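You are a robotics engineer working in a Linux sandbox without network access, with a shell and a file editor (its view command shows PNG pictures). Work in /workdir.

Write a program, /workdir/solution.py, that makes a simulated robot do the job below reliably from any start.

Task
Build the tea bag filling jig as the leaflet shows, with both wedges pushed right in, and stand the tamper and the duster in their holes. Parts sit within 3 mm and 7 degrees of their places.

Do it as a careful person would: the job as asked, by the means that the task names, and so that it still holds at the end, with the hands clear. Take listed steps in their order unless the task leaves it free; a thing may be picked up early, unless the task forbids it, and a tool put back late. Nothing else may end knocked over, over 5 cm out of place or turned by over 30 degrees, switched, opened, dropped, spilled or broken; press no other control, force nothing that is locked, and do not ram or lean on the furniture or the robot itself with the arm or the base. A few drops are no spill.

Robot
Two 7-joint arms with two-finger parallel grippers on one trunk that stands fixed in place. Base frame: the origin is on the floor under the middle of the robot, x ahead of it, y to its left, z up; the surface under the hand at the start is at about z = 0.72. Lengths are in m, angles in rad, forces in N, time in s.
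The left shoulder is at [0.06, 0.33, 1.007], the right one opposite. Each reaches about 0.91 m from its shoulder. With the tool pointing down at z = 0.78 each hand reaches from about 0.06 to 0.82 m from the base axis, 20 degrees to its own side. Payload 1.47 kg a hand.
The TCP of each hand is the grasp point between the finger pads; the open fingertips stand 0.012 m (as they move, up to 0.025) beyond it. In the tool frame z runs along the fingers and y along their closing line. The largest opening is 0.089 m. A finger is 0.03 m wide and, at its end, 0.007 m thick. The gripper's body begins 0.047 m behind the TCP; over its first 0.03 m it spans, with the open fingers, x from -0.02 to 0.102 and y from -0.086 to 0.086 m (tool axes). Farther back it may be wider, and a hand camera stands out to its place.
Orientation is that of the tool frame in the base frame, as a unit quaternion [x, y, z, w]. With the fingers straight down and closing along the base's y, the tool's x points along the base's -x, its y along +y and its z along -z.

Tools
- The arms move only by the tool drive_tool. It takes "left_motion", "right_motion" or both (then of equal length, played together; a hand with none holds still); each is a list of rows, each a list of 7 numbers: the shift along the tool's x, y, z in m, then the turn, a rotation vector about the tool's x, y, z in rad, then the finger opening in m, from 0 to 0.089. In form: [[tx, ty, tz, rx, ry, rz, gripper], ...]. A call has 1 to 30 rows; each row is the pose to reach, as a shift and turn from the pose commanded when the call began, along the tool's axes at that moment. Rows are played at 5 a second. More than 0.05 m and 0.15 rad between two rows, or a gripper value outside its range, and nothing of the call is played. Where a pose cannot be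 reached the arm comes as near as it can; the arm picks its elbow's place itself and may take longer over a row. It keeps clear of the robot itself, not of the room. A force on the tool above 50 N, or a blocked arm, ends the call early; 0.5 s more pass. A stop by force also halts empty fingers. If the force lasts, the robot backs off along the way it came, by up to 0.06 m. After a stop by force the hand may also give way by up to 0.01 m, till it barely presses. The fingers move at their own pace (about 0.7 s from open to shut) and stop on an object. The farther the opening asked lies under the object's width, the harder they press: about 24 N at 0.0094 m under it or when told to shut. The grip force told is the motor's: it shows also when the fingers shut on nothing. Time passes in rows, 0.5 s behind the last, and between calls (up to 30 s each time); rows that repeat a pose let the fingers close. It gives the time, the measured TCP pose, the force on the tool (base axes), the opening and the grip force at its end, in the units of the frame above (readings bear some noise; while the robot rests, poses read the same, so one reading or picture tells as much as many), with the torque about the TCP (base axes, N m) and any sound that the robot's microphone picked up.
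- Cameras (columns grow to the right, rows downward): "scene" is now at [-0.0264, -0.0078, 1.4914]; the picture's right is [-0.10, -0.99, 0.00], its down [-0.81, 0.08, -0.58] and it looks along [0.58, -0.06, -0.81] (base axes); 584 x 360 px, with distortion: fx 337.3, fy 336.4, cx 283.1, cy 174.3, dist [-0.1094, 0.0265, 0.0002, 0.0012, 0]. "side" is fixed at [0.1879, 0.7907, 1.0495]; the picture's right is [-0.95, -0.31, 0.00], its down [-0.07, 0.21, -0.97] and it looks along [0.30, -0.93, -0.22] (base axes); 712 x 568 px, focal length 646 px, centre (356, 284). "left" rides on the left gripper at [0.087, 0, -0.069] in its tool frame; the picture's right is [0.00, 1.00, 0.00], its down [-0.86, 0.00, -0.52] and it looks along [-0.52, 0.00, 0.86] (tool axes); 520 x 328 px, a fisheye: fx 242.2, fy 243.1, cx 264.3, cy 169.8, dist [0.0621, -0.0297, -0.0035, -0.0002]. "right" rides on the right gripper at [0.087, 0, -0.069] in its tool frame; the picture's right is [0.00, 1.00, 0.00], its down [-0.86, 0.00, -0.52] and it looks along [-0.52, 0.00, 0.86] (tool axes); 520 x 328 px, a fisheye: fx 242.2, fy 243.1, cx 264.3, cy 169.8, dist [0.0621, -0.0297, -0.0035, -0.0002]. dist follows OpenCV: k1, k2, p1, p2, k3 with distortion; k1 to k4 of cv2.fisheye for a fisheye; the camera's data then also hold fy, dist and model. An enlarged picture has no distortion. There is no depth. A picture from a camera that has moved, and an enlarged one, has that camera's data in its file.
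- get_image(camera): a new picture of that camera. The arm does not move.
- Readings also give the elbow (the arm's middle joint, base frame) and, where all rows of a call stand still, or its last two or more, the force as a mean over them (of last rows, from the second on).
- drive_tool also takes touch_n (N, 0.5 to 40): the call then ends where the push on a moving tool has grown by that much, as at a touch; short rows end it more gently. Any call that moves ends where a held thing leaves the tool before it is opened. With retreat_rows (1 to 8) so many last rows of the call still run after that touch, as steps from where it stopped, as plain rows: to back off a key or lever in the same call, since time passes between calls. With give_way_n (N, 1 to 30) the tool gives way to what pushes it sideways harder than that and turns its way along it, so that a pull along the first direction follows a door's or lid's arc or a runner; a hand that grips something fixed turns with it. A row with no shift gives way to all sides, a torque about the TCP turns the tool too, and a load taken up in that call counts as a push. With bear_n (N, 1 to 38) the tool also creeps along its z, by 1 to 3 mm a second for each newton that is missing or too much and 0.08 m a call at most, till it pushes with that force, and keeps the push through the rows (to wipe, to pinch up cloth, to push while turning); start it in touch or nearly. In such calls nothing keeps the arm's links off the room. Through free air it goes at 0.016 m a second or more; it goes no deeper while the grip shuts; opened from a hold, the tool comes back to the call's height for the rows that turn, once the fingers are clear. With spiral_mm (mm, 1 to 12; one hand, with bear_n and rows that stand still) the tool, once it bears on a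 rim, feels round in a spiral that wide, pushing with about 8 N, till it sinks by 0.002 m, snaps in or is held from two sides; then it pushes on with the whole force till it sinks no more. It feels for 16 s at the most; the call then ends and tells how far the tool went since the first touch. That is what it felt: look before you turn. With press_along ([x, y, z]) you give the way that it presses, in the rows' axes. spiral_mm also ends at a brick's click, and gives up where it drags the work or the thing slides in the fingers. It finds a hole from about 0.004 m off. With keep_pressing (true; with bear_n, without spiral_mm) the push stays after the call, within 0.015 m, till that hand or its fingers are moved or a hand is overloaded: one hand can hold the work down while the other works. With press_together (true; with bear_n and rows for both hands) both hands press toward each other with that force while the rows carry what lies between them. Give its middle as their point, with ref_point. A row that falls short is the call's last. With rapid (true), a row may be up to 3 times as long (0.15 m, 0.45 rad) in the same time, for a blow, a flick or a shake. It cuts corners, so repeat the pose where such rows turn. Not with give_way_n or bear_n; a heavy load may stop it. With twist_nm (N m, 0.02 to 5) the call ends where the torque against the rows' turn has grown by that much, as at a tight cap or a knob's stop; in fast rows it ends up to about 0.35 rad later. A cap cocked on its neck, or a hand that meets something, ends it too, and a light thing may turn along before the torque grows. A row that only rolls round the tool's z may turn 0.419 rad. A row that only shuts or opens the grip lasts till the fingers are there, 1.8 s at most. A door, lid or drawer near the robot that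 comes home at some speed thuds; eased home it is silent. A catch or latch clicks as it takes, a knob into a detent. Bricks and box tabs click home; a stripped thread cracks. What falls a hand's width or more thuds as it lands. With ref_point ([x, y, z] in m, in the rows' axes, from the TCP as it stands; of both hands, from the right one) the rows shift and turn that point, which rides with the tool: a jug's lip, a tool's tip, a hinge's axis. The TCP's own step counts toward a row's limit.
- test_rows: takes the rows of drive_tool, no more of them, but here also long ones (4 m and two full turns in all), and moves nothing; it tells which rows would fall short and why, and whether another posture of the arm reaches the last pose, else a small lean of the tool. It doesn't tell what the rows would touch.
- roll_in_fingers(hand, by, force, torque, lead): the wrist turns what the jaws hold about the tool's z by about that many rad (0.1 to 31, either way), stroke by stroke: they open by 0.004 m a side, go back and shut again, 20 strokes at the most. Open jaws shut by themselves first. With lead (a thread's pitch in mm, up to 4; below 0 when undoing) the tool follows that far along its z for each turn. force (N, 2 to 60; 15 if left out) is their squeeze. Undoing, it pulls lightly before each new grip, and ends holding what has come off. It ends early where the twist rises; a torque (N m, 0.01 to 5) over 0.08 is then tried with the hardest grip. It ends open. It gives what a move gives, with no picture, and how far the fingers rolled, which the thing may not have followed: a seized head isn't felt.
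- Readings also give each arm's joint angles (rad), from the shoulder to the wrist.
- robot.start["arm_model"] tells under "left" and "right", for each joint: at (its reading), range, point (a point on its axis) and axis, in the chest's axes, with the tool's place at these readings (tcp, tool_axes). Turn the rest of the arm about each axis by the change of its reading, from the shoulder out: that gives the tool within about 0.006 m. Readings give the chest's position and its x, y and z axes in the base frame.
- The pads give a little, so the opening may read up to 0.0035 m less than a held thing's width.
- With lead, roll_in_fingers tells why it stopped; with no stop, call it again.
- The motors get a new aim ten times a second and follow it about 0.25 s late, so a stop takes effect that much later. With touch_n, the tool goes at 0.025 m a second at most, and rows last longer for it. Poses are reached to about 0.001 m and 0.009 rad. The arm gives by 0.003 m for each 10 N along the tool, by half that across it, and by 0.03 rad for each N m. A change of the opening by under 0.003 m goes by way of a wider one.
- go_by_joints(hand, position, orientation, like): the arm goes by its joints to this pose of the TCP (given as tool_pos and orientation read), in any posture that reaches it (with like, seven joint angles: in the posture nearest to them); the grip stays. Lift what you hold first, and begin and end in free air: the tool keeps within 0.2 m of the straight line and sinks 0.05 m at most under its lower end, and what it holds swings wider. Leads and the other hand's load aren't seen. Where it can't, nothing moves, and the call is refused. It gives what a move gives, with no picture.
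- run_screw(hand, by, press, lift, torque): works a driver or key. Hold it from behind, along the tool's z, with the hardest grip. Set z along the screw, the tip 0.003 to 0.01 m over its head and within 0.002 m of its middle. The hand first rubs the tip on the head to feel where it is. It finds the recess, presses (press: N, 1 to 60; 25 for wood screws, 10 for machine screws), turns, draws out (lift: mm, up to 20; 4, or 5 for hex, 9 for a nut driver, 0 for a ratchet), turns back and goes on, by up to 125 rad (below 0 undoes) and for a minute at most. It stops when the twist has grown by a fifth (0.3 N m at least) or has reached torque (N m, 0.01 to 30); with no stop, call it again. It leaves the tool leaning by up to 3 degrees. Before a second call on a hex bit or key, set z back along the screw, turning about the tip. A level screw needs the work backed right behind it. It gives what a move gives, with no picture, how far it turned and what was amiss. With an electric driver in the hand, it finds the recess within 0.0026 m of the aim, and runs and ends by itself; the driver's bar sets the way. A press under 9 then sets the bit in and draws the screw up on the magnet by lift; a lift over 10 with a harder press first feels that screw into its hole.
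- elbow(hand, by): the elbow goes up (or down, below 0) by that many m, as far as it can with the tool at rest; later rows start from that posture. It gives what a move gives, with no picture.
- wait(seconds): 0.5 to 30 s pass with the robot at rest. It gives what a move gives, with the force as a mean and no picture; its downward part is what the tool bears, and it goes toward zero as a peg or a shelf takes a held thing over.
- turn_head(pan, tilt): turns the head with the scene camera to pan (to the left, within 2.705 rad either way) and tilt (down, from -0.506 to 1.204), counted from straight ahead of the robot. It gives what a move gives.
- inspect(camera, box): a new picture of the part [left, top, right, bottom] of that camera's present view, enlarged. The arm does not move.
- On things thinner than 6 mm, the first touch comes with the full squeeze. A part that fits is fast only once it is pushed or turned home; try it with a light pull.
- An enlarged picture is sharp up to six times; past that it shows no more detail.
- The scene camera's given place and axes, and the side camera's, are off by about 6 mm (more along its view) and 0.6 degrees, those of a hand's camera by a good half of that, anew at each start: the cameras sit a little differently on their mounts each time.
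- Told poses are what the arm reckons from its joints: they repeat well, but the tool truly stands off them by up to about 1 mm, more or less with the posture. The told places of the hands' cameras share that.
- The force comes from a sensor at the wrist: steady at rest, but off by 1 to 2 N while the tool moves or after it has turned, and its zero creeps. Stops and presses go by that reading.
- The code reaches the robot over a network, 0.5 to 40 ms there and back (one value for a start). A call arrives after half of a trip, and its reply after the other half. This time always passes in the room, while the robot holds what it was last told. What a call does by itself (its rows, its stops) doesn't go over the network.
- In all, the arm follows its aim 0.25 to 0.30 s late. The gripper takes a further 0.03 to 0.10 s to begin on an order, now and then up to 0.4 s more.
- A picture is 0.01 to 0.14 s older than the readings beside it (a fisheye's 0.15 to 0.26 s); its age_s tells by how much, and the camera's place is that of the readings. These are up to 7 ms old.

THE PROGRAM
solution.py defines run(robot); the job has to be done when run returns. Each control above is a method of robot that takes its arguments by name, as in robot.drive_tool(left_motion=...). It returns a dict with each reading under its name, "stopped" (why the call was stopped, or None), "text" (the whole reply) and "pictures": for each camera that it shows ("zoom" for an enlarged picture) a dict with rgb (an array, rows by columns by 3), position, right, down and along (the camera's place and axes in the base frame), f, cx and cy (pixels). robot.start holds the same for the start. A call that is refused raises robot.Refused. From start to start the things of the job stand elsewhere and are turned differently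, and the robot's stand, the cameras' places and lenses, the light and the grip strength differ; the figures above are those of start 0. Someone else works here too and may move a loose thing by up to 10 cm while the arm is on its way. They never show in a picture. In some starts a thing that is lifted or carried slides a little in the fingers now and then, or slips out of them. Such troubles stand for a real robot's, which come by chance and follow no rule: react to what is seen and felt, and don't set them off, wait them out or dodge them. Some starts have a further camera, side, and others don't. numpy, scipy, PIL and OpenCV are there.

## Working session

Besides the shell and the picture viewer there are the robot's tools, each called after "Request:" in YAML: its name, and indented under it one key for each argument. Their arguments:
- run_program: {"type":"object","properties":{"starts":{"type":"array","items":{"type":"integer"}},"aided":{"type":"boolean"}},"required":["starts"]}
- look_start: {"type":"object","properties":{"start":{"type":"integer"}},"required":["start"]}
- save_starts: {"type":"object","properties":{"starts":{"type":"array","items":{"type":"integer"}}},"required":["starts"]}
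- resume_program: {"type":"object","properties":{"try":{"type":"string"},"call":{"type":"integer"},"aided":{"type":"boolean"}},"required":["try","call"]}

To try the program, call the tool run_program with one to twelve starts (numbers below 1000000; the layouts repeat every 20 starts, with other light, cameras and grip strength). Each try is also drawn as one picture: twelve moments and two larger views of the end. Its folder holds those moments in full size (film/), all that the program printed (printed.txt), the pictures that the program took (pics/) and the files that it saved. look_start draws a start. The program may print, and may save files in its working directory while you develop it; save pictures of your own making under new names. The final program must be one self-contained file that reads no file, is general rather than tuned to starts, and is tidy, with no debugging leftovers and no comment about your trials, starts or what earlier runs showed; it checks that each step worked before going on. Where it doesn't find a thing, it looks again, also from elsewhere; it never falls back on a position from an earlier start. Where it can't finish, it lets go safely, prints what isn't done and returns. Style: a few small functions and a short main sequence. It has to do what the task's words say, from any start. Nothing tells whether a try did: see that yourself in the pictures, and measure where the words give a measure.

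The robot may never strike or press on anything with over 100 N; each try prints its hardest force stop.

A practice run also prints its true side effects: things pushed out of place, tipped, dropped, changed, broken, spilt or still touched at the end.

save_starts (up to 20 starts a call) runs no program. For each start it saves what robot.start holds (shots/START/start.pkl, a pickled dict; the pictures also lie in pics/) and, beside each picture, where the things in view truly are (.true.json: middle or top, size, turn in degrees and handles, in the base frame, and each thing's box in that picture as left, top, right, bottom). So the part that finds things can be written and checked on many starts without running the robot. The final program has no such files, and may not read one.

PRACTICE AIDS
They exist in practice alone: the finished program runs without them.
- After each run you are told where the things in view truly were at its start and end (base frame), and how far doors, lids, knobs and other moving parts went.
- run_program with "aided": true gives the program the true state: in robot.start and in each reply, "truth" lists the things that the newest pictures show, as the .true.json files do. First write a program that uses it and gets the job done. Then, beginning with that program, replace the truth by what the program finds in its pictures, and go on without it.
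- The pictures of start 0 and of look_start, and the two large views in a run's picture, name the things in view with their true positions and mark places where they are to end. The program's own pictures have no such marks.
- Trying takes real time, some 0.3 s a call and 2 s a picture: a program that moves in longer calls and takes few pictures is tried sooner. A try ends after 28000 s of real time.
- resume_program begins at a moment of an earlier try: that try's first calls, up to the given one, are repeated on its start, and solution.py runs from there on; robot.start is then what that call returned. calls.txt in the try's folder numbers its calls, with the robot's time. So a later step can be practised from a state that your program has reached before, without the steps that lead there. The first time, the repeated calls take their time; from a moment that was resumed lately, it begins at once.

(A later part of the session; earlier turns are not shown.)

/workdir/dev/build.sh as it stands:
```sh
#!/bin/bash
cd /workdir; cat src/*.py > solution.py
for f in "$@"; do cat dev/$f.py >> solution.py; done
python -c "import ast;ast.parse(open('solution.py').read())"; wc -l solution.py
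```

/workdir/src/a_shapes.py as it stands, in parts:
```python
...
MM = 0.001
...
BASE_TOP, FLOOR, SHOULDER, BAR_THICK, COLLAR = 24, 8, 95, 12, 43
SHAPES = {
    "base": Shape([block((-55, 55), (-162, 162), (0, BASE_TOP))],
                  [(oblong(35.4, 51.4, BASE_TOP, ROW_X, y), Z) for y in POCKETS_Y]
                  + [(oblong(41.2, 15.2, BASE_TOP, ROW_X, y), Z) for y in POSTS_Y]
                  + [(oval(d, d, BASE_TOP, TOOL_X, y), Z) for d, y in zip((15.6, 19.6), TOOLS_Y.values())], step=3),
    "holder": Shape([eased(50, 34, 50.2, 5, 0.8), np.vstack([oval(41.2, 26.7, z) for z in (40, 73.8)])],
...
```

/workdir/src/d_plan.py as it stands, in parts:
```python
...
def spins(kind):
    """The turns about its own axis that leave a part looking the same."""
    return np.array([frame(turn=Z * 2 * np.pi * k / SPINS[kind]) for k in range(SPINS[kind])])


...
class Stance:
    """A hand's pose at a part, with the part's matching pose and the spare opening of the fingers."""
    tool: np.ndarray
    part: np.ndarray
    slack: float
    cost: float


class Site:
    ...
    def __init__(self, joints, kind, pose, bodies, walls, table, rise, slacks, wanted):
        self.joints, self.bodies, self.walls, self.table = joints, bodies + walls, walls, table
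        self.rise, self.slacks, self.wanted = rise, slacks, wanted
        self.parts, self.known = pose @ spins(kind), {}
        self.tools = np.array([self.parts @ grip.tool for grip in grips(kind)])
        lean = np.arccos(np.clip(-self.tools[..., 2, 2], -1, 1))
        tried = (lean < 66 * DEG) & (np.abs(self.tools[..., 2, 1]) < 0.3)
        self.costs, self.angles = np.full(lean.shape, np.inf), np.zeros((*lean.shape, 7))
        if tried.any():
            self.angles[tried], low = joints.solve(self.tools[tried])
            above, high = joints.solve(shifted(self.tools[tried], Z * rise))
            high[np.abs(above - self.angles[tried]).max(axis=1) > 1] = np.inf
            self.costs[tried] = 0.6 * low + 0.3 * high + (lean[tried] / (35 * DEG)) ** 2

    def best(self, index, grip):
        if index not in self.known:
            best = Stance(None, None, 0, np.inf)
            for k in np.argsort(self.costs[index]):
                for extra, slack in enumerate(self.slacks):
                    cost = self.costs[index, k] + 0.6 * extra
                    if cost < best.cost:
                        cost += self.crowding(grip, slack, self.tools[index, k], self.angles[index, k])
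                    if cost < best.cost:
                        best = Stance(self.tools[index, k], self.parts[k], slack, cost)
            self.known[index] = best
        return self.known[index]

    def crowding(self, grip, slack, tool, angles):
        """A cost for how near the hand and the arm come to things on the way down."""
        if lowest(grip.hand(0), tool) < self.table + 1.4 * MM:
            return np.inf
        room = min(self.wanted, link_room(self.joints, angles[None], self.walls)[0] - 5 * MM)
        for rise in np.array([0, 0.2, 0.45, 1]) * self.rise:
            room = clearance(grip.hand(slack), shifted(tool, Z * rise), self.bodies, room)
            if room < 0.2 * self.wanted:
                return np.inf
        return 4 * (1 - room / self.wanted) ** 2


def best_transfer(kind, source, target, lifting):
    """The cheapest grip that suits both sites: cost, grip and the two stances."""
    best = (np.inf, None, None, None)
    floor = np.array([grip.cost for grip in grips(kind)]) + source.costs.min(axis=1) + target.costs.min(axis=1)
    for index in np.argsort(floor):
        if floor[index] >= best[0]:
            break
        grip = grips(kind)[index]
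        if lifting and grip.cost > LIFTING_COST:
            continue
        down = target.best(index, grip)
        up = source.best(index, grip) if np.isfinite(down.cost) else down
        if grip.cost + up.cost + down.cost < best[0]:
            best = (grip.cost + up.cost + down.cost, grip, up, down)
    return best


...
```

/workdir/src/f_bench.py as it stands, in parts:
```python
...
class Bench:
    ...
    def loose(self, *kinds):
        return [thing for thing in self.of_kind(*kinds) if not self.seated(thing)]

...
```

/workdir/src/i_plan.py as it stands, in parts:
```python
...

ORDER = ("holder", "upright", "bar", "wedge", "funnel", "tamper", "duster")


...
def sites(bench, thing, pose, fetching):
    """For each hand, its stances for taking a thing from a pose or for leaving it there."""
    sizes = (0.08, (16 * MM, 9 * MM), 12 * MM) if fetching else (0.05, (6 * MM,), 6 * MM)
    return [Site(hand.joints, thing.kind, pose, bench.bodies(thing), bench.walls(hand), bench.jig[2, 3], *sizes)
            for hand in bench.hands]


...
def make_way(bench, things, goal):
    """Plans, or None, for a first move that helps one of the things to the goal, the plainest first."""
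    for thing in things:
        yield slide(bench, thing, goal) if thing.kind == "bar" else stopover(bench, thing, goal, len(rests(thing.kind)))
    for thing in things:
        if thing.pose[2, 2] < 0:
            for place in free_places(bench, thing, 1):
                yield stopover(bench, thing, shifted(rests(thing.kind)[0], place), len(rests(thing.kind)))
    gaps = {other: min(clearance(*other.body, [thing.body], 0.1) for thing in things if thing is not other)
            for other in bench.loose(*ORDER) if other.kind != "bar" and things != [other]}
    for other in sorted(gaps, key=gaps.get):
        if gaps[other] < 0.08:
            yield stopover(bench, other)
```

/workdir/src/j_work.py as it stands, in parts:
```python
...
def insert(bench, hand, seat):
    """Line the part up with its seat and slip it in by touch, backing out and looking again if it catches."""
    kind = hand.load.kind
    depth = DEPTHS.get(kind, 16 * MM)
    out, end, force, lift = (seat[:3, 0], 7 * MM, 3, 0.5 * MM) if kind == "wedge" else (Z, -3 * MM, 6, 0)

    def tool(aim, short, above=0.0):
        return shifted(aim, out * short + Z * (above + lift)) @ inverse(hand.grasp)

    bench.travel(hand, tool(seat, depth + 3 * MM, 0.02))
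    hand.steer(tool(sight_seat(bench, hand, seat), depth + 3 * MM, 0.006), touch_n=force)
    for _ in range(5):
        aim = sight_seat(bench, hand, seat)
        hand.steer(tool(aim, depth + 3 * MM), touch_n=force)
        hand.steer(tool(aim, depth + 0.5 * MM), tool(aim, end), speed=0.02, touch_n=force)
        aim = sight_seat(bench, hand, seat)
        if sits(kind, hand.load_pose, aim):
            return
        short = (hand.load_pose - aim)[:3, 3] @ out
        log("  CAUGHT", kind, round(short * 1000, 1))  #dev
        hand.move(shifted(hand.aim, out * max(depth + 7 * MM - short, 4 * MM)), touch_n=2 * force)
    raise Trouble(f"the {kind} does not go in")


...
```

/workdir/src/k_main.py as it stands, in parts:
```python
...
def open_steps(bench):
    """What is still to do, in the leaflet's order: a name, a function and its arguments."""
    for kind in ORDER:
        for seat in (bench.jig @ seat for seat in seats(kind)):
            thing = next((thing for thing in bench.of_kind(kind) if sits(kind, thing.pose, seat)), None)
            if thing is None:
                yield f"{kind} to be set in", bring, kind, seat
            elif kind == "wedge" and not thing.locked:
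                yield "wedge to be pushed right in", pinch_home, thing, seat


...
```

```bash
cd /workdir; cat dev/dbg.py dev/L.py dev/t18.py dev/lg.sh dev/mkres.py dev/ov.py
```

```text
def draw(view,items,zoom=1.0,blockers=(),crop=None):
    im=cv2.resize(view.rgb.astype(np.uint8)[:,:,::-1],None,fx=zoom,fy=zoom,interpolation=cv2.INTER_CUBIC).copy()
    allpx=[]
    for it in items:
        shape,pose=it[:2]; col=it[2] if len(it)>2 else (0,255,0)
        idx=view.visible(shape,pose,[b for b in blockers if b[1] is not pose])
        px=(view.project(carry(pose,shape.points[idx]))+0.5)*zoom-0.5; allpx.append(px)
        for u,v in px: cv2.circle(im,(int(round(u*16)),int(round(v*16))),10,col,-1,cv2.LINE_AA,4)
    if crop is not None:
        px=np.vstack(allpx); lo=np.maximum(px.min(0)-crop,0).astype(int); hi=(px.max(0)+crop).astype(int); im=im[lo[1]:hi[1],lo[0]:hi[0]]
    return im
def sheet(ims,cols,size,name):
    res=[]
    for im in ims:
        k=min(size[1]/im.shape[0],size[0]/im.shape[1])
        a=cv2.resize(im,None,fx=k,fy=k,interpolation=cv2.INTER_CUBIC if k>1 else cv2.INTER_AREA)
        c=np.zeros((size[1],size[0],3),np.uint8); c[:a.shape[0],:a.shape[1]]=a[:size[1],:size[0]]; res.append(c)
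    while len(res)%cols: res.append(np.zeros_like(res[0]))
    cv2.imwrite(name,np.vstack([np.hstack(res[i:i+cols]) for i in range(0,len(res),cols)]))
def fmt(T): return f"{np.round(T[:3,3]*1000,1)} {np.round(turn_of(T)/DEG,2)}"
KIND={'jig base':'base','bag holder':'holder','upright':'upright','funnel bar':'bar','locking wedge':'wedge','leaf funnel':'funnel','leaf tamper':'tamper','leaf duster':'duster'}
def true_pose(t):
    k=KIND[t['name']]
    return k,frame([*t['centre'][:2],t['foot_top_z'][0]],Z*DEG*(t['yaw']+(90 if k=='base' else 0)))
def truth_of(start):
    import json,glob
    T={}
    for f in glob.glob(f'/workdir/shots/{start%20}/pics/*.true.json'):
        for t in json.load(open(f))['things']: T[(t['name'],tuple(t['centre']))]=t
    return [true_pose(t) for t in T.values()]
import pickle,time
def log(*a):
    with open('log.txt','a') as f: print(*a,file=f)
def save(n,o): pickle.dump(o,open(n+'.pkl','wb'))
def pack(v): return dict(rgb=v.rgb.astype(np.uint8),told=v.told,pose=v.pose,f=v.f,centre=v.centre,free=np.packbits(v.free))
def unpack_view(d):
    T=d['told']; v=View(dict(rgb=d['rgb'],right=T[:3,0],down=T[:3,1],along=T[:3,2],position=T[:3,3],f=d['f'],cx=d['centre'][0]+.5,cy=d['centre'][1]+.5),inverse(T)@d['pose'])
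    v.free=np.unpackbits(d['free'])[:v.free.size].reshape(v.free.shape)>0
    return v
def load_pic(path):
    import json
    d=json.load(open(path.replace('.png','.json'))); d['rgb']=cv2.imread(path)[:,:,::-1].copy(); return d
class Spy:
    def __init__(s,robot): s._r=robot; s.start=robot.start; s.Refused=robot.Refused; s.n=0; s.last=robot.start
    def __getattr__(s,name):
        def f(**a):
            try: r=getattr(s._r,name)(**a)
            except s._r.Refused as e: log('   REFUSED',name,str(e)[:300]); raise
            s.n+=1; s.last=r
            h=a.get('hand') or ('left' if 'left_motion' in a else 'right' if 'right_motion' in a else None)
            if h:
                o={k:v for k,v in a.items() if k not in('hand','left_motion','right_motion','position','orientation','like')}
                row=np.round(np.array(a[h+'_motion'][-1])*1000,1).tolist() if name=='drive_tool' else ''
                log(f"   #{s.n} {r['clock']:.0f}s {h[0]} {name[:5]} {row} {o or ''} -> {np.round(np.array(r[h+'_tool_pos'])*1000,1).tolist()} F{np.round(r[h+'_wrist_force'],1).tolist()} g{r[h+'_finger_gap']*1000:.1f} q{np.round(r[h+'_joint angles'],2).tolist()} {(r['stopped'] or '')[:150]}")
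            for k in ('sound','sounds'):
                if r.get(k): log('   SOUND',r[k])
            return r
        return f
def load_data(i):
    d=pickle.load(open(f'/workdir/data/{i}.pkl','rb')); return d['jig'],[unpack_view(v) for v in d['views']]
def sharpness(shape,pose,views,blockers=(),sig=0.7):
    a=b=0
    for v in views:
        idx=v.visible(shape,pose,blockers)
        if len(idx)<5: continue
        px,n,st=v.trace(carry(pose,shape.points[idx]),shape.tangents[idx]@pose[:3,:3].T)
        off,clear=edge_offsets(v,px,n,3*sig+0.5); w=st*shape.lengths[idx]
        a+=np.sum(w*clear*np.exp(-off**2/2/sig**2)); b+=w.sum()
    return a/max(b,1e-9)
def tune(build,params,cases,step=0.6,rounds=3,sig=0.7,reach=2*MM):
    """cases: list of [pose, views, spread, blockers]"""
    def score(p,keep=False):
        sh=build(**p); t=0
        for c in cases:
            m=fit(sh,c[0],c[1],c[2],c[3],reach=reach); t+=sharpness(sh,m.pose,c[1],c[3],sig)
            if keep: c[0]=m.pose
        return t/len(cases)
    for r in range(rounds):
        s0=score(params,True)
        for k in params:
            lo,hi=(score({**params,k:params[k]+d}) for d in(-step,step))
            cur=lo-2*s0+hi
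            d=np.clip(step*(lo-hi)/(2*cur),-1.5*step,1.5*step) if cur<0 else step*np.sign(hi-lo)
            s1=score({**params,k:params[k]+d})
            if s1>s0: params[k]+=d; s0=s1
        print(round(s0,3),{k:round(float(v),2) for k,v in params.items()},flush=True); step*=0.7
    return params
DEBUG=False

KEPT=[0]
def keep(tag,kind,pose,views,hand,bench):
    KEPT[0]+=1
    save(f'k{KEPT[0]:03d}_{tag}_{kind}',dict(kind=kind,pose=pose,views=[pack(v) for v in views],tool=hand.pose,jig=bench.jig,things=[(t.kind,t.pose,t.locked) for t in bench.things if t is not hand.load],clock=bench.readings['clock']))
def snapshot(bench,tag):
    n=bench.robot.n
    save(f's{n:03d}_{tag}',dict(n=n,start={k:(v if k!='pictures' else {c:{a:(b if a!='rgb' else np.zeros((*b.shape[:2],0))) for a,b in p.items()} for c,p in v.items()}) for k,v in bench.robot.start.items() if k!='truth'},
        readings={k:v for k,v in bench.readings.items() if k not in('pictures','arm_model','truth')},jig=bench.jig,mounts=bench.mounts,head=bench.head,
        table=bench.table,things=[(t.kind,t.pose,t.locked) for t in bench.things],hands=[(h.aim,h.opening,h.parked) for h in bench.hands]))
def restore(robot,d):
    robot.start=d['start']; robot.n=d['n']; b=Bench(robot); b.readings.update(d['readings'])
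    b.jig,b.mounts,b.head,b.surveyed=d['jig'],d['mounts'],d['head'],True
    b.things=[Thing(*t) for t in d['things']]; b.table=d.get('table',b.jig)
    for h,v in zip(b.hands,d['hands']): h.aim,h.opening,h.parked=v
    return b
def keep_survey(bench,views):
    save(f'v{bench.robot.n:03d}',dict(jig=bench.jig,table=bench.table,views=[pack(v) for v in views],things=[(t.kind,t.pose,t.locked) for t in bench.things]))
def offline(d):
    class R:
        n=0
    return restore(R(),d)
import os
os.environ['OPENBLAS_NUM_THREADS']='1'; os.environ['OMP_NUM_THREADS']='1'
import cv2; cv2.setNumThreads(1)
import glob,pickle,sys
for _f in sorted(glob.glob('/workdir/src/*.py'))+['/workdir/dev/dbg.py']:
    exec(compile(open(_f).read(),_f,'exec'))
np.set_printoptions(suppress=True,linewidth=200)
log=lambda *a: print(*a) if DEBUG else None
exec(open('/workdir/dev/L.py').read())
# plan whole builds offline from the true layouts, including routes
class Fake:
    Refused=KeyError
for i in map(int,sys.argv[1:]):
    st=pickle.load(open(f'shots/{i}/start.pkl','rb')); R=Fake(); R.start=st
    b=Bench(R); b.jig,vs=load_data(i); b.table=b.jig; b.surveyed=True; b.things=[Thing('base',b.jig)]
    if os.path.exists(f'data/things{i}.pkl'): b.things=[Thing(*t) for t in pickle.load(open(f'data/things{i}.pkl','rb'))]
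    else:
        for kind in LOOKS: find(b,kind,vs,rests(kind)[:1])
        pickle.dump([(t.kind,t.pose) for t in b.things],open(f'data/things{i}.pkl','wb'))
    out=[]; t0=time.time()
    for n in range(25):
        step=next(open_steps(b),None)
        if step is None: break
        if step[1] is pinch_home: step[2].locked=True; continue
        kind,seat=step[2:]; things=b.loose(kind)
        plan=cheapest(direct(b,t,seat) for t in things); tag=''
        if not plan:
            t=time.time(); plan=next(filter(None,make_way(b,things,seat)),None); tag=f'WAY({time.time()-t:.0f}s)'
            if not plan: out.append('STUCK '+kind); break
        h=plan.hand; s=f"{tag}{plan.thing.kind[:2]}{h.name[0].upper()}{plan.cost:.1f}"
        h.aim=plan.up.tool; b.readings[h.name+'_joint angles']=h.joints.solve(h.aim[None])[0][0]; b.readings[h.name+'_finger_gap']=plan.grip.width
        h.load,h.grasp=plan.thing,inverse(plan.grip.tool); k=plan.thing.kind
        goal=shifted(plan.down.tool,Z*0.025) if tag else shifted(plan.down.tool,Z*0.02+(seat[:3,0] if k=='wedge' else Z)*(DEPTHS.get(k,0.016)+0.003))
        if not(tag and k=='bar'):
            try:
                r=b.route(h,goal); s+='v'*(len(r)-2)+(f"^{max(p[2,3] for p,_ in r)-0.72:.2f}" if len(r)>2 else '')
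            except Trouble: s+='NOROUTE'; r=[0]*3
            if len(r)>2 and os.environ.get('WHY'):
                A,B=b.lifts(h,h.aim,h.reading('joint angles')),b.lifts(h,goal); print(s,'lifts',len(A),len(B),np.round(h.aim[:3,3],2),np.round(goal[:3,3],2))
                if A and B:
                  for a,c in ((A[0],B[0]),(A[-1],B[-1])):
                    path=np.linspace(a[1],c[1],11); P=h.joints.forward(path)[0]; t,w=b.room(h,P,path)
                    print('   ',np.round(a[1],2),np.round(c[1],2),'\n     t',np.round(t*1000).astype(int),'w',np.round(w*1000).astype(int),'l',np.round(link_room(h.joints,path,b.walls(h))*1000).astype(int))
        h.load=None; plan.thing.pose=plan.down.part; out.append(s)
    print(i,*out,f'{time.time()-t0:.0f}s',flush=True)
#!/bin/bash
# compact log: drop joint angles
sed -e 's/ q\[[^]]*\]//' -e 's/the commanded pose is now.*//' -e 's/\.0\([],]\)/\1/g' -e 's/, / /g' -e 's/  */ /g' runs/$1/log.txt | cut -c1-${2:-200}
# usage: mkres.py snapshot.pkl  -> dev/x_state.py
import sys,base64,zlib,pickle
d=pickle.load(open(sys.argv[1],'rb')); d['start']={k:v for k,v in d['start'].items()}
open('/workdir/dev/x_state.py','w').write("\nimport base64,zlib\nSTATE=pickle.loads(zlib.decompress(base64.b64decode(%r)))\n"%base64.b64encode(zlib.compress(pickle.dumps(d))).decode())
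print('call',d['n'])
exec(open('/workdir/dev/L.py').read())
# usage: ov.py out files...   raw + overlay crops
ims=[]
for f in sys.argv[2:]:
    d=pickle.load(open(f,'rb')); bl=[(SHAPES[k],p) for k,p,s in d['things'] if np.abs(p-d["pose"])[:3,3].max()>0.012 or k!=d["kind"]]
    for v in map(unpack_view,d['views']):
        sh=SHAPES[d['kind']]
        px=v.project(carry(d['pose'],sh.corners)); lo=np.maximum(px.min(0)-25,0).astype(int); hi=(px.max(0)+25).astype(int)
        z=max(1,min(4,480/(hi-lo).max()))
        im=draw(v,[(sh,d['pose'])],z,bl); m=cv2.resize((~v.free).astype(np.uint8),im.shape[1::-1],interpolation=cv2.INTER_NEAREST)>0
        im[m]=(im[m]*0.7+np.array([0,0,70])).astype(np.uint8)
        l,h=(lo*z).astype(int),(hi*z).astype(int)
        ims.append(im[l[1]:h[1],l[0]:h[0]])
sheet(ims,min(4,len(ims)),(400,420),'v/'+sys.argv[1]+'.png')
```

```bash
cd /workdir; python - <<'E'
import re
p='src/d_plan.py'; s=open(p).read()
old=s[s.index("    def best(self, index, grip):"):s.index("    def crowding(")]
new='''    def best(self, index, grip, wrist=None):
        """The cheapest stance with a grip; turning the wrist away from the given angle costs extra."""
        best, costs = Stance(None, None, 0, 0, np.inf), self.costs[index]
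        if wrist is not None:
            costs = costs + 5 * self.radius * np.abs(self.angles[index, :, 6] - wrist)
        for k in np.argsort(costs):
            for extra, slack in enumerate(self.slacks):
                cost = costs[k] + 0.6 * extra
                if cost < best.cost:
                    if (index, k, slack) not in self.known:
                        self.known[index, k, slack] = self.crowding(grip, slack, self.tools[index, k], self.angles[index, k])
                    cost += self.known[index, k, slack]
                if cost < best.cost:
                    best = Stance(self.tools[index, k], self.parts[k], slack, self.angles[index, k, 6], cost)
        return best

'''
s=s.replace(old,new)
s=s.replace('''    """A hand's pose at a part, with the part's matching pose and the spare opening of the fingers."""
    tool: np.ndarray
    part: np.ndarray
    slack: float
''','''    """A hand's pose at a part, the part's matching pose, the spare opening of the fingers and the wrist's angle."""
    tool: np.ndarray
    part: np.ndarray
    slack: float
    wrist: float
''')
s=s.replace("self.parts, self.known = pose @ spins(kind), {}","self.parts, self.radius, self.known = pose @ spins(kind), SHAPES[kind].radius, {}")
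s=s.replace("up = source.best(index, grip) if","up = source.best(index, grip, down.wrist) if")
open(p,'w').write(s)
p='src/i_plan.py'; s=open(p).read()
s=s.replace('''    sizes = (0.08, (16 * MM, 9 * MM), 12 * MM) if fetching else (0.05, (6 * MM,), 6 * MM)
''','''    hover = DEPTHS[thing.kind] + 0.05
    sizes = (0.08, (16 * MM, 9 * MM), 12 * MM) if fetching else (hover, (6 * MM,), 6 * MM)
''')
s=s.replace('''ORDER = ("holder", "upright", "bar", "wedge", "funnel", "tamper", "duster")
''','''# The parts in the leaflet's order, and how far each goes into its seat.
DEPTHS = {"holder": 16 * MM, "upright": 16 * MM, "bar": 32 * MM, "wedge": 21 * MM, "funnel": COLLAR * MM,
          "tamper": 16 * MM, "duster": 16 * MM}
''')
s=s.replace("bench.loose(*ORDER)","bench.loose(*DEPTHS)")
open(p,'w').write(s)
p='src/j_work.py'; s=open(p).read()
s=re.sub(r'DEPTHS = \{.*\n','',s)
s=s.replace("DEPTHS.get(kind, 16 * MM)","DEPTHS[kind]")
open(p,'w').write(s)
p='src/k_main.py'; s=open(p).read()
s=s.replace("for kind in ORDER:","for kind in DEPTHS:")
open(p,'w').write(s)
E
(WHY=1 python dev/t18.py 0 1 2 3 4 5 6 7 8 9 > /tmp/a.txt 2>&1 & WHY=1 python dev/t18.py 10 11 12 13 14 15 16 17 18 19 > /tmp/b.txt 2>&1; wait); grep -hE '^[0-9]+ ' /tmp/a.txt /tmp/b.txt
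```

```text
0 hoR0.2 hoR0.2 hoR0.6 hoR0.1 upR0.4 upR0.5 baR0.2 weR1.7 WAY(18s)fuL0.4 weL1.6 fuR0.3 fuR0.6v^0.36 fuL0.2v^0.24 fuL0.1 taR0.0 duR0.2 43s
1 hoR0.0 hoR0.1 hoR0.3 hoR0.5 upR0.2 upR0.3 baR1.1 weR2.3 weL1.8 fuR0.3 fuR0.4 fuL0.2v^0.31 fuL1.3 taR0.0 duR0.2 28s
2 hoR0.2 hoR0.6 hoR3.2 WAY(5s)hoR1.6 hoR0.7 upR0.9 upR0.7 WAY(3s)fuR2.1v^0.18 WAY(3s)baL7.2 baL0.5 WAY(3s)weL2.1 weR1.7 weL1.7 fuR0.0 fuL0.1 fuL0.0 fuL0.1 taR0.1 duR0.4 43s
3 hoR0.2 hoR0.4 hoR0.6 hoR2.8 upR0.3 upR0.5 baR2.7 weR2.0 weL1.8 fuR0.4 fuR0.5v^0.32 fuL0.3 fuL0.0 taR0.0 duR0.2 24s
4 hoR0.4 hoR0.5 hoR0.6 hoR1.1 upR0.4 upR0.3 baR0.5 weR3.2 weL5.9 fuR0.3 fuR0.5 fuL0.5v^0.41 fuL0.2 taR0.0 duR0.4 23s
5 hoR0.1 hoR0.3 hoR0.5 hoR1.4 upR0.1 upR0.5 baR2.6 weR3.3 weL1.5 fuR0.6 fuL1.1 fuL1.0 fuL0.4 taR0.1 duR0.2 25s
6 hoR0.1 hoR0.4 hoR0.5 hoR3.0v^0.52 upR0.3 upR1.5v^0.35 baR1.4 weR2.2 weL1.6 fuR0.3 fuL0.3 fuL0.2 fuL0.0 taR0.1 duR0.2 24s
7 hoR0.1 hoR0.5 hoL0.6 hoR3.1 upR0.1 upR0.9v^0.46 WAY(4s)baR7.0 baR0.1 weR3.6 weL2.1 fuL0.3v^0.26 fuL0.1 fuL0.0 fuL0.1 taR0.1 duR0.2 35s
8 hoR0.2 hoR0.3 hoR0.4 hoR0.1 upR0.2 upR1.6v^0.38 baR1.1 WAY(4s)weL3.6 weR1.7 WAY(4s)weR3.3 weR1.8 fuR0.3 fuR0.3 fuL0.3 fuL0.0 taR0.0 duR0.3 32s
9 hoR0.0 hoR0.0 hoR0.6 WAY(3s)hoR1.4 hoR0.4v^0.29 upR0.4 upR0.5 baR1.9 weR2.3v^0.22 WAY(3s)weR3.8 weL3.1 fuR0.0 fuR0.4 fuL1.9v^0.30 fuL1.2 taR0.2 duR0.2 30s
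10 hoR0.0 hoR0.3 hoR1.0 hoR2.1v^0.31 upR0.0 upR1.3v^0.22 baR0.8 WAY(3s)weL2.0 weR1.8 weL3.0 fuL0.9v^0.28 fuL0.3 fuL0.2 fuL0.1 taR0.0 duR0.2 29s
11 hoR0.2 hoR0.2 hoR0.9 hoR1.4 upR0.1 upR2.1v^0.33 baR0.2 weR2.0 weL1.8 fuR1.2v^0.36 fuR1.3 fuL0.6v^0.34 fuR2.3 taR0.0 duR0.3 31s
12 hoR0.2 hoR0.6 hoR1.1 WAY(2s)hoR0.9 hoR0.1 upR0.2 upR0.2 baR0.2 weR1.9 weL3.6 fuR0.7 fuL0.3 fuL0.1 fuL0.0 taR0.0 duR0.2 26s
13 hoR0.1 hoR0.2 hoR0.4 hoR0.6 upR0.1 upR0.4 baR0.2 weR2.5 weL1.8 fuR0.4 fuL0.5 fuL0.2 fuL0.1 taR0.0 duR0.3 20s
14 hoR0.6 hoR0.7 hoR0.8 WAY(3s)hoR2.5 hoR0.8v^0.16 upR0.1 upR1.4 baR3.2 WAY(20s)weL3.0 weR1.8 WAY(17s)fuL0.0 weL2.3 fuR0.3 fuL0.3 fuL0.2 fuL0.0 taR0.0 duR0.2 63s
15 hoR0.1 hoR0.2 hoR0.2 hoR5.0 upR0.4 upR0.9 baL0.1 WAY(3s)weL2.3 weR1.8 weL1.7 fuL0.3v^0.26 fuL0.1 fuL0.0 fuL0.2 taR0.1 duR0.2 31s
16 hoR0.4 hoR0.4 hoR0.7 WAY(2s)hoR0.9 hoR0.4 upR0.0 upR0.6 baR0.9 weR1.6 WAY(20s)fuL0.4 weL2.0 fuR0.0 fuR0.2 fuL1.0v^0.33 fuL0.6 taR0.0 duR0.3 46s
17 hoR0.4 hoR0.7 hoR1.5 hoR1.1 upR0.2 upR0.6 WAY(4s)baL7.5 baR1.0 weR1.8 weL1.6 fuR0.1 fuR0.4 fuL0.9 fuL0.3 taR0.0 duR0.2 28s
18 hoR0.2 hoR0.6 hoR0.6 hoR1.5 upR0.4 upR0.5 baR0.2 weR2.0 weL1.9 fuL0.5 fuL0.2v^0.25 fuL0.2 fuL0.2 taR0.0 duR0.3 31s
19 hoR0.1 hoR0.2 hoR0.7 hoR2.1 upR0.1 upR0.7 baR0.1 WAY(5s)weL6.6 weR1.6 weL1.7 fuR0.6 fuR1.2 fuL0.9 fuL2.3 taR0.0 duR0.2 35s
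```

```bash
cd /workdir; dev/build.sh dbg; grep -hvE '^[0-9]+ ' /tmp/a.txt | head -48 | cut -c1-200
```

```text
1622 solution.py
fuR0.6v^0.36 lifts 3 4 [0.6  0.14 0.8 ] [ 0.61 -0.15  0.94]
    [ 0.67  0.92  0.    1.01  0.15  1.1  -0.96] [ 0.25  0.38  0.    1.58  0.19  1.19 -1.64] 
     t [30 24 12 -3 -3  1 10 19 28 36 28] w [26 17 10  5  2  1  2  5  9 16 29] l [50 50 50 50 50 50 50 50 50 50 50]
    [ 0.67  0.9   0.    0.82  0.14  1.32 -0.93] [ 0.25  0.38  0.    1.24  0.17  1.52 -1.59] 
     t [40 40 40 40 40 40 40 40 40 40 40] w [35 26 25 34 37 40 40 40 40 40 40] l [50 50 50 50 50 50 50 50 50 50 50]
fuL0.2v^0.24 lifts 4 3 [0.63 0.27 0.8 ] [ 0.61 -0.08  0.94]
    [0.08 0.37 0.   1.91 0.15 0.72 2.4 ] [0.61 0.7  0.   1.12 0.12 1.2  2.4 ] 
     t [34 40 40 40 40 26 10 16 25 34 28] w [ 25  11   1  -7 -11 -12 -10  -5   3  15  30] l [50 50 46 50 50 50 50 50 50 50 50]
    [0.07 0.23 0.   1.74 0.12 1.03 2.45] [0.6  0.75 0.   0.79 0.11 1.46 2.43] 
     t [40 40 40 40 40 40 40 40 40 40 40] w [40 31 22 16 13 14 18 25 36 40 40] l [50 50 50 50 50 50 50 50 50 50 50]
fuL0.2v^0.31 lifts 4 3 [0.6  0.31 0.8 ] [ 0.61 -0.08  0.94]
    [0.   0.32 0.   2.06 0.2  0.65 2.22] [0.61 0.7  0.   1.11 0.12 1.2  2.4 ] 
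     t [40 22 34 40 40 24 14  8 18 32 28] w [ 40  28  12  -1  -9 -13 -12  -8   1  13  30] l [50 50 50 47 48 50 50 50 50 50 50]
    [-0.01  0.16  0.    1.91  0.15  0.95  2.28] [0.6  0.76 0.   0.79 0.11 1.46 2.43] 
     t [40 40 40 40 40 40 40 40 40 40 40] w [40 40 34 24 17 15 17 23 33 40 40] l [50 50 50 50 50 50 50 50 50 50 50]
WAY(3s)fuR2.1v^0.18 lifts 1 4 [0.56 0.19 0.8 ] [ 0.48 -0.28  0.82]
    [ 0.84  0.93  0.    0.88 -0.14  1.22 -2.25] [ 0.18  0.1   0.    2.37 -0.26  0.72 -1.19] 
     t [29  6 11  6  3 -4 -4 -4 17 37 25] w [40 40 40 40 40 40 40 40 40 40 40] l [50 50 50 50 50 50 50 50 50 50 50]
    [ 0.84  0.93  0.    0.88 -0.14  1.22 -2.25] [ 0.2  -0.1   0.    2.22 -0.2   1.06 -1.28] 
     t [29  6 20 40 40 40 29 36 40 40 40] w [40 40 40 40 40 40 40 40 40 40 40] l [50 50 50 50 50 50 50 50 50 50 41]
fuR0.5v^0.32 lifts 1 4 [0.6 0.1 0.8] [ 0.61 -0.15  0.94]
    [0.67 0.94 0.   0.82 0.   1.39 1.93] [0.32 0.38 0.   1.58 0.   1.19 1.63] 
     t [32  8 -1 -5  8 24 29 34 37 40 30] w [26 19 13  9  6  6  7  9 14 20 27] l [50 50 50 50 50 50 50 50 50 50 50]
    [0.67 0.94 0.   0.82 0.   1.39 1.93] [0.32 0.38 0.   1.23 0.   1.53 1.63] 
     t [32  9 10 27 40 40 40 40 40 40 40] w [26 20 16 18 29 36 40 40 40 40 40] l [50 50 50 50 50 50 50 50 50 50 50]
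fuL0.5v^0.41 lifts 4 3 [0.56 0.23 0.8 ] [ 0.56 -0.13  0.94]
    [ 0.16  0.2   0.    2.16  0.21  0.68 -1.04] [ 0.7   0.68  0.    1.14  0.14  1.21 -0.91] 
     t [30 40 40 40 40 29  9 16 25 35 30] w [ 26  10  -3 -12 -18 -20 -18 -12  -3  10  26] l [50 50 46 50 50 50 50 50 50 50 50]
    [ 0.15  0.04  0.    1.99  0.16  1.01 -0.97] [ 0.7   0.73  0.    0.83  0.13  1.47 -0.87] 
     t [40 40 40 40 40 40 40 40 40 40 40] w [39 38 31 23 19 18 21 27 38 40 40] l [50 50 50 50 50 50 50 50 50 50 50]
hoR3.0v^0.52 lifts 4 1 [ 0.51 -0.41  0.78] [0.66 0.07 0.83]
    [-0.12  0.18  0.    2.2  -0.21  0.85 -0.98] [0.55 0.99 0.   0.8  0.16 1.26 2.08] 
     t [30 -4  1 22 40 40 13 15 18 22 25] w [24 29 38 40 40 40 40 34  7 11 26] l [24 29 38 49 50 50 50 46 48 49 50]
    [-0.1   0.01  0.    2.04 -0.17  1.17 -1.04] [0.55 0.99 0.   0.8  0.16 1.26 2.08] 
     t [40 40 40 40 40 40 40 40 40 38 25] w [30 32 38 40 40 40 40 35 16 16 26] l [30 32 38 48 50 50 50 50 50 50 50]
upR1.5v^0.35 lifts 4 1 [ 0.52 -0.32  0.83] [0.66 0.13 0.88]
    [ 0.11  0.3   0.    1.92 -0.21  1.22 -0.52] [ 0.71  0.89  0.    0.89 -0.25  1.1  -2.34] 
     t [40 40 40 22  2 -6  0  2  9 17 25] w [40 40 40 40 40 40 40 40 40 40 40] l [50 50 50 50 50 50 50 50 50 50 50]
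    [ 0.12  0.19  0.    1.71 -0.2   1.53 -0.58] [ 0.71  0.89  0.    0.89 -0.25  1.1  -2.34] 
     t [40 40 40 35 15 13 40 40 37 31 25] w [40 40 40 40 40 40 40 40 40 40 40] l [48 50 50 50 50 50 50 50 50 50 50]
upR0.9v^0.46 lifts 4 1 [ 0.55 -0.25  0.84] [0.61 0.13 0.88]
    [ 0.22  0.25  0.    1.99 -0.19  0.99  2.15] [ 0.73  0.85  0.    0.9  -0.12  1.26  0.76] 
     t [29 25  0 -7 -8 -1  5 11 16 21 25] w [40 40 40 40 40 31 31 13 18 24 29] l [50 50 50 50 50 50 50 50 50 50 50]
    [ 0.23  0.13  0.    1.79 -0.16  1.3   2.09] [ 0.73  0.85  0.    0.9  -0.12  1.26  0.76] 
     t [40 36 24 20 19 40 40 40 40 35 25] w [40 40 40 40 40 40 40 40 40 38 29] l [50 50 50 50 50 50 50 50 50 50 50]
fuL0.3v^0.26 lifts 4 2 [0.61 0.32 0.8 ] [ 0.61 -0.11  0.94]
    [0.   0.29 0.   2.03 0.14 0.68 2.52] [0.64 0.77 0.   0.99 0.11 1.24 2.44] 
     t [34 40 40 23 18 20 20 18 27 35 32] w [ 40  32  14  -1 -11 -16 -17 -11  -2  16  40] l [50 50 50 50 50 50 50 50 50 50 50]
```

Request:
run_program:
  starts: [5,3,1,6]

```text
start 5: the program ran to its end; ended at 1132 s after 701 calls; force stops 0; side effects: none; picture: runs/017_start5/film.png
truly, at the start (base frame, m): jig base middle [0.64, -0.115, 0.732], turned -90.0 degrees; bag holder middle [0.448, -0.252, 0.757], turned -16.0 degrees; bag holder middle [0.441, -0.343, 0.757], turned -88.0 degrees; bag holder middle [0.53, -0.5, 0.757], turned -173.0 degrees; bag holder middle [0.515, -0.388, 0.757], turned 170.0 degrees; upright middle [0.458, -0.097, 0.783], turned -135.0 degrees; upright middle [0.448, -0.187, 0.783], turned -53.0 degrees; funnel bar middle [0.537, -0.138, 0.726], turned -90.0 degrees; locking wedge middle [0.453, 0.111, 0.729], turned 32.0 degrees; locking wedge middle [0.449, 0.166, 0.729], turned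 -62.0 degrees; leaf funnel middle [0.459, 0.281, 0.757], turned -43.0 degrees; leaf funnel middle [0.556, 0.276, 0.757], turned -66.0 degrees; leaf funnel middle [0.563, 0.163, 0.761], turned -93.0 degrees; leaf funnel middle [0.662, 0.127, 0.757], turned -152.0 degrees; leaf tamper middle [0.636, -0.435, 0.771], turned -107.0 degrees; leaf duster middle [0.62, -0.488, 0.772], turned -107.0 degrees
truly, at the end (base frame, m): jig base middle [0.64, -0.115, 0.732], turned -90.0 degrees; bag holder middle [0.66, -0.022, 0.765], turned -90.0 degrees; bag holder middle [0.66, -0.207, 0.765], turned -90.0 degrees; bag holder middle [0.66, -0.146, 0.765], turned -90.0 degrees; bag holder middle [0.66, -0.084, 0.765], turned 91.0 degrees; upright middle [0.66, 0.025, 0.791], turned -90.0 degrees; upright middle [0.66, -0.255, 0.791], turned -90.0 degrees; funnel bar middle [0.661, -0.116, 0.83], turned -90.0 degrees; locking wedge middle [0.661, 0.03, 0.845], turned 90.0 degrees; locking wedge middle [0.661, -0.263, 0.845], turned -90.0 degrees; leaf funnel middle [0.661, -0.085, 0.83], turned -31.0 degrees; leaf funnel middle [0.661, -0.023, 0.83], turned -96.0 degrees; leaf funnel middle [0.661, -0.21, 0.83], turned 163.0 degrees; leaf funnel middle [0.661, -0.148, 0.83], turned -168.0 degrees; leaf tamper middle [0.606, -0.065, 0.775], turned -90.0 degrees; leaf duster middle [0.606, -0.165, 0.776], turned -74.0 degrees
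Setback: the left hand was stopped on its way (stopped (left hand): the held thing left the tool; the commanded pose is now the measured one).
Setback: the left hand was stopped on its way (stopped (left hand): the held thing left the tool; the commanded pose is now the measured one).
Setback: the funnel is not where it was.
The jig is built.

start 3: the program ran to its end; ended at 1607 s after 882 calls; force stops 0; side effects: none; picture: runs/017_start3/film.png
truly, at the start (base frame, m): jig base middle [0.59, -0.115, 0.732], turned -90.0 degrees; bag holder middle [0.391, -0.246, 0.757], turned -99.0 degrees; bag holder middle [0.404, -0.326, 0.757], turned -5.0 degrees; bag holder middle [0.496, -0.516, 0.757], turned 34.0 degrees; bag holder middle [0.553, -0.41, 0.757], turned -25.0 degrees; upright middle [0.396, -0.09, 0.783], turned -165.0 degrees; upright middle [0.461, -0.437, 0.783], turned 15.0 degrees; funnel bar middle [0.486, -0.178, 0.726], turned -91.0 degrees; locking wedge middle [0.408, 0.065, 0.729], turned 38.0 degrees; locking wedge middle [0.417, 0.2, 0.729], turned -145.0 degrees; leaf funnel middle [0.505, 0.225, 0.757], turned -8.0 degrees; leaf funnel middle [0.491, 0.132, 0.757], turned -27.0 degrees; leaf funnel middle [0.413, 0.301, 0.757], turned -95.0 degrees; leaf funnel middle [0.605, 0.099, 0.761], turned -88.0 degrees; leaf tamper middle [0.632, -0.445, 0.771], turned -90.0 degrees; leaf duster middle [0.632, -0.5, 0.772], turned -90.0 degrees
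truly, at the end (base frame, m): jig base middle [0.59, -0.115, 0.732], turned -90.0 degrees; bag holder middle [0.61, -0.207, 0.765], turned -90.0 degrees; bag holder middle [0.61, -0.084, 0.765], turned -90.0 degrees; bag holder middle [0.61, -0.022, 0.765], turned 90.0 degrees; bag holder middle [0.61, -0.146, 0.765], turned -90.0 degrees; upright middle [0.61, 0.025, 0.791], turned -90.0 degrees; upright middle [0.61, -0.255, 0.791], turned -90.0 degrees; funnel bar middle [0.61, -0.115, 0.83], turned -90.0 degrees; locking wedge middle [0.611, -0.262, 0.845], turned -90.0 degrees; locking wedge middle [0.61, 0.031, 0.845], turned 90.0 degrees; leaf funnel middle [0.61, -0.084, 0.83], turned -36.0 degrees; leaf funnel middle [0.61, -0.209, 0.83], turned -56.0 degrees; leaf funnel middle [0.591, 0.153, 0.768], turned -166.0 degrees; leaf funnel middle [0.611, -0.146, 0.83], turned -89.0 degrees; leaf tamper middle [0.632, -0.445, 0.771], turned -90.0 degrees; leaf duster middle [0.632, -0.5, 0.772], turned -90.0 degrees
Setback: the upright does not go in.
Setback: the left hand was stopped on its way (stopped (left hand): the held thing left the tool; the commanded pose is now the measured one).
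Setback: no funnel is to be seen.
Setback: no funnel is to be seen.
Setback: no funnel is to be seen.
Setback: no funnel is to be seen.
Setback: no funnel is to be seen.
Setback: no funnel is to be seen.
Setback: no funnel is to be seen.
Setback: no funnel is to be seen.
Setback: no funnel is to be seen.
Setback: no funnel is to be seen.
Not done: funnel to be set in, tamper to be set in, duster to be set in.

start 1: the program ran to its end; ended at 1184 s after 604 calls; force stops 0; side effects: none; picture: runs/017_start1/film.png
truly, at the start (base frame, m): jig base middle [0.59, -0.115, 0.732], turned -90.0 degrees; bag holder middle [0.536, -0.408, 0.757], turned -1.0 degrees; bag holder middle [0.424, -0.454, 0.757], turned 93.0 degrees; bag holder middle [0.409, -0.114, 0.757], turned 93.0 degrees; bag holder middle [0.523, -0.479, 0.757], turned -123.0 degrees; upright middle [0.438, -0.356, 0.783], turned 117.0 degrees; upright middle [0.387, -0.269, 0.783], turned -163.0 degrees; funnel bar middle [0.481, -0.129, 0.726], turned -92.0 degrees; locking wedge middle [0.416, 0.158, 0.729], turned 177.0 degrees; locking wedge middle [0.431, 0.26, 0.729], turned -24.0 degrees; leaf funnel middle [0.613, 0.096, 0.757], turned -66.0 degrees; leaf funnel middle [0.522, 0.107, 0.757], turned 163.0 degrees; leaf funnel middle [0.397, 0.021, 0.757], turned -156.0 degrees; leaf funnel middle [0.6, 0.309, 0.757], turned 172.0 degrees; leaf tamper middle [0.619, -0.463, 0.771], turned -90.0 degrees; leaf duster middle [0.619, -0.518, 0.772], turned -90.0 degrees
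truly, at the end (base frame, m): jig base middle [0.59, -0.115, 0.732], turned -90.0 degrees; bag holder middle [0.61, -0.022, 0.765], turned -90.0 degrees; bag holder middle [0.611, -0.083, 0.765], turned 90.0 degrees; bag holder middle [0.61, -0.146, 0.765], turned 90.0 degrees; bag holder middle [0.61, -0.209, 0.765], turned -90.0 degrees; upright middle [0.61, -0.255, 0.791], turned 91.0 degrees; upright middle [0.507, -0.072, 0.747], turned 0.0 degrees; funnel bar middle [0.481, -0.129, 0.726], turned -92.0 degrees; locking wedge middle [0.416, 0.158, 0.729], turned 177.0 degrees; locking wedge middle [0.431, 0.26, 0.729], turned -24.0 degrees; leaf funnel middle [0.613, 0.096, 0.757], turned -66.0 degrees; leaf funnel middle [0.522, 0.107, 0.757], turned 163.0 degrees; leaf funnel middle [0.397, 0.021, 0.757], turned -156.0 degrees; leaf funnel middle [0.6, 0.309, 0.757], turned 172.0 degrees; leaf tamper middle [0.619, -0.463, 0.771], turned -90.0 degrees; leaf duster middle [0.619, -0.518, 0.772], turned -90.0 degrees
Setback: the right hand was stopped on its way (stopped (right hand): the held thing left the tool; the commanded pose is now the measured one).
Setback: no upright is to be seen.
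Setback: no upright is to be seen.
Setback: no upright is to be seen.
Setback: no upright is to be seen.
Setback: no upright is to be seen.
Setback: no upright is to be seen.
Setback: no upright is to be seen.
Setback: no upright is to be seen.
Setback: no upright is to be seen.
Setback: no upright is to be seen.
Setback: no upright is to be seen.
Not done: upright to be set in, bar to be set in, wedge to be set in, wedge to be set in, funnel to be set in, funnel to be set in, funnel to be set in, funnel to be set in, tamper to be set in, duster to be set in.

start 6: the program ran to its end; ended at 1577 s after 844 calls; force stops 0; side effects: none; picture: runs/017_start6/film.png
truly, at the start (base frame, m): jig base middle [0.64, -0.015, 0.732], turned -90.0 degrees; bag holder middle [0.504, -0.247, 0.757], turned -107.0 degrees; bag holder middle [0.503, -0.411, 0.757], turned 58.0 degrees; bag holder middle [0.426, -0.351, 0.757], turned -93.0 degrees; bag holder middle [0.443, -0.206, 0.757], turned -79.0 degrees; upright middle [0.519, -0.325, 0.783], turned -49.0 degrees; upright middle [0.581, -0.386, 0.783], turned 114.0 degrees; funnel bar middle [0.533, -0.019, 0.726], turned -93.0 degrees; locking wedge middle [0.432, 0.142, 0.729], turned 70.0 degrees; locking wedge middle [0.442, 0.355, 0.729], turned 98.0 degrees; leaf funnel middle [0.575, 0.353, 0.761], turned -86.0 degrees; leaf funnel middle [0.5, 0.214, 0.757], turned -120.0 degrees; leaf funnel middle [0.445, 0.016, 0.757], turned 144.0 degrees; leaf funnel middle [0.664, 0.275, 0.761], turned -86.0 degrees; leaf tamper middle [0.664, -0.341, 0.771], turned -97.0 degrees; leaf duster middle [0.657, -0.396, 0.772], turned -97.0 degrees
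truly, at the end (base frame, m): jig base middle [0.64, -0.015, 0.732], turned -90.0 degrees; bag holder middle [0.661, 0.016, 0.765], turned -90.0 degrees; bag holder middle [0.66, 0.078, 0.765], turned -91.0 degrees; bag holder middle [0.66, -0.046, 0.765], turned -90.0 degrees; bag holder middle [0.66, -0.108, 0.765], turned -90.0 degrees; upright middle [0.66, 0.125, 0.791], turned 90.0 degrees; upright middle [0.66, -0.155, 0.791], turned 90.0 degrees; funnel bar middle [0.661, -0.016, 0.83], turned -90.0 degrees; locking wedge middle [0.661, -0.163, 0.845], turned -90.0 degrees; locking wedge middle [0.661, 0.13, 0.845], turned 90.0 degrees; leaf funnel middle [0.661, 0.015, 0.83], turned -127.0 degrees; leaf funnel middle [0.661, -0.109, 0.83], turned -134.0 degrees; leaf funnel middle [0.61, -0.062, 0.762], turned 130.0 degrees; leaf funnel middle [0.662, -0.047, 0.83], turned -105.0 degrees; leaf tamper middle [0.664, -0.341, 0.771], turned -97.0 degrees; leaf duster middle [0.657, -0.396, 0.772], turned -97.0 degrees
Setback: the right hand was stopped on its way (stopped (right hand): the held thing left the tool; the commanded pose is now the measured one).
Setback: the right hand was stopped on its way (stopped (right hand): the held thing left the tool; the commanded pose is now the measured one).
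Setback: the funnel is not where it was.
Setback: no funnel is to be seen.
Setback: no funnel is to be seen.
Setback: no funnel is to be seen.
Setback: no funnel is to be seen.
Setback: no funnel is to be seen.
Setback: no funnel is to be seen.
Setback: no funnel is to be seen.
Setback: no funnel is to be seen.
Setback: no funnel is to be seen.
Not done: funnel to be set in, tamper to be set in, duster to be set in.
```

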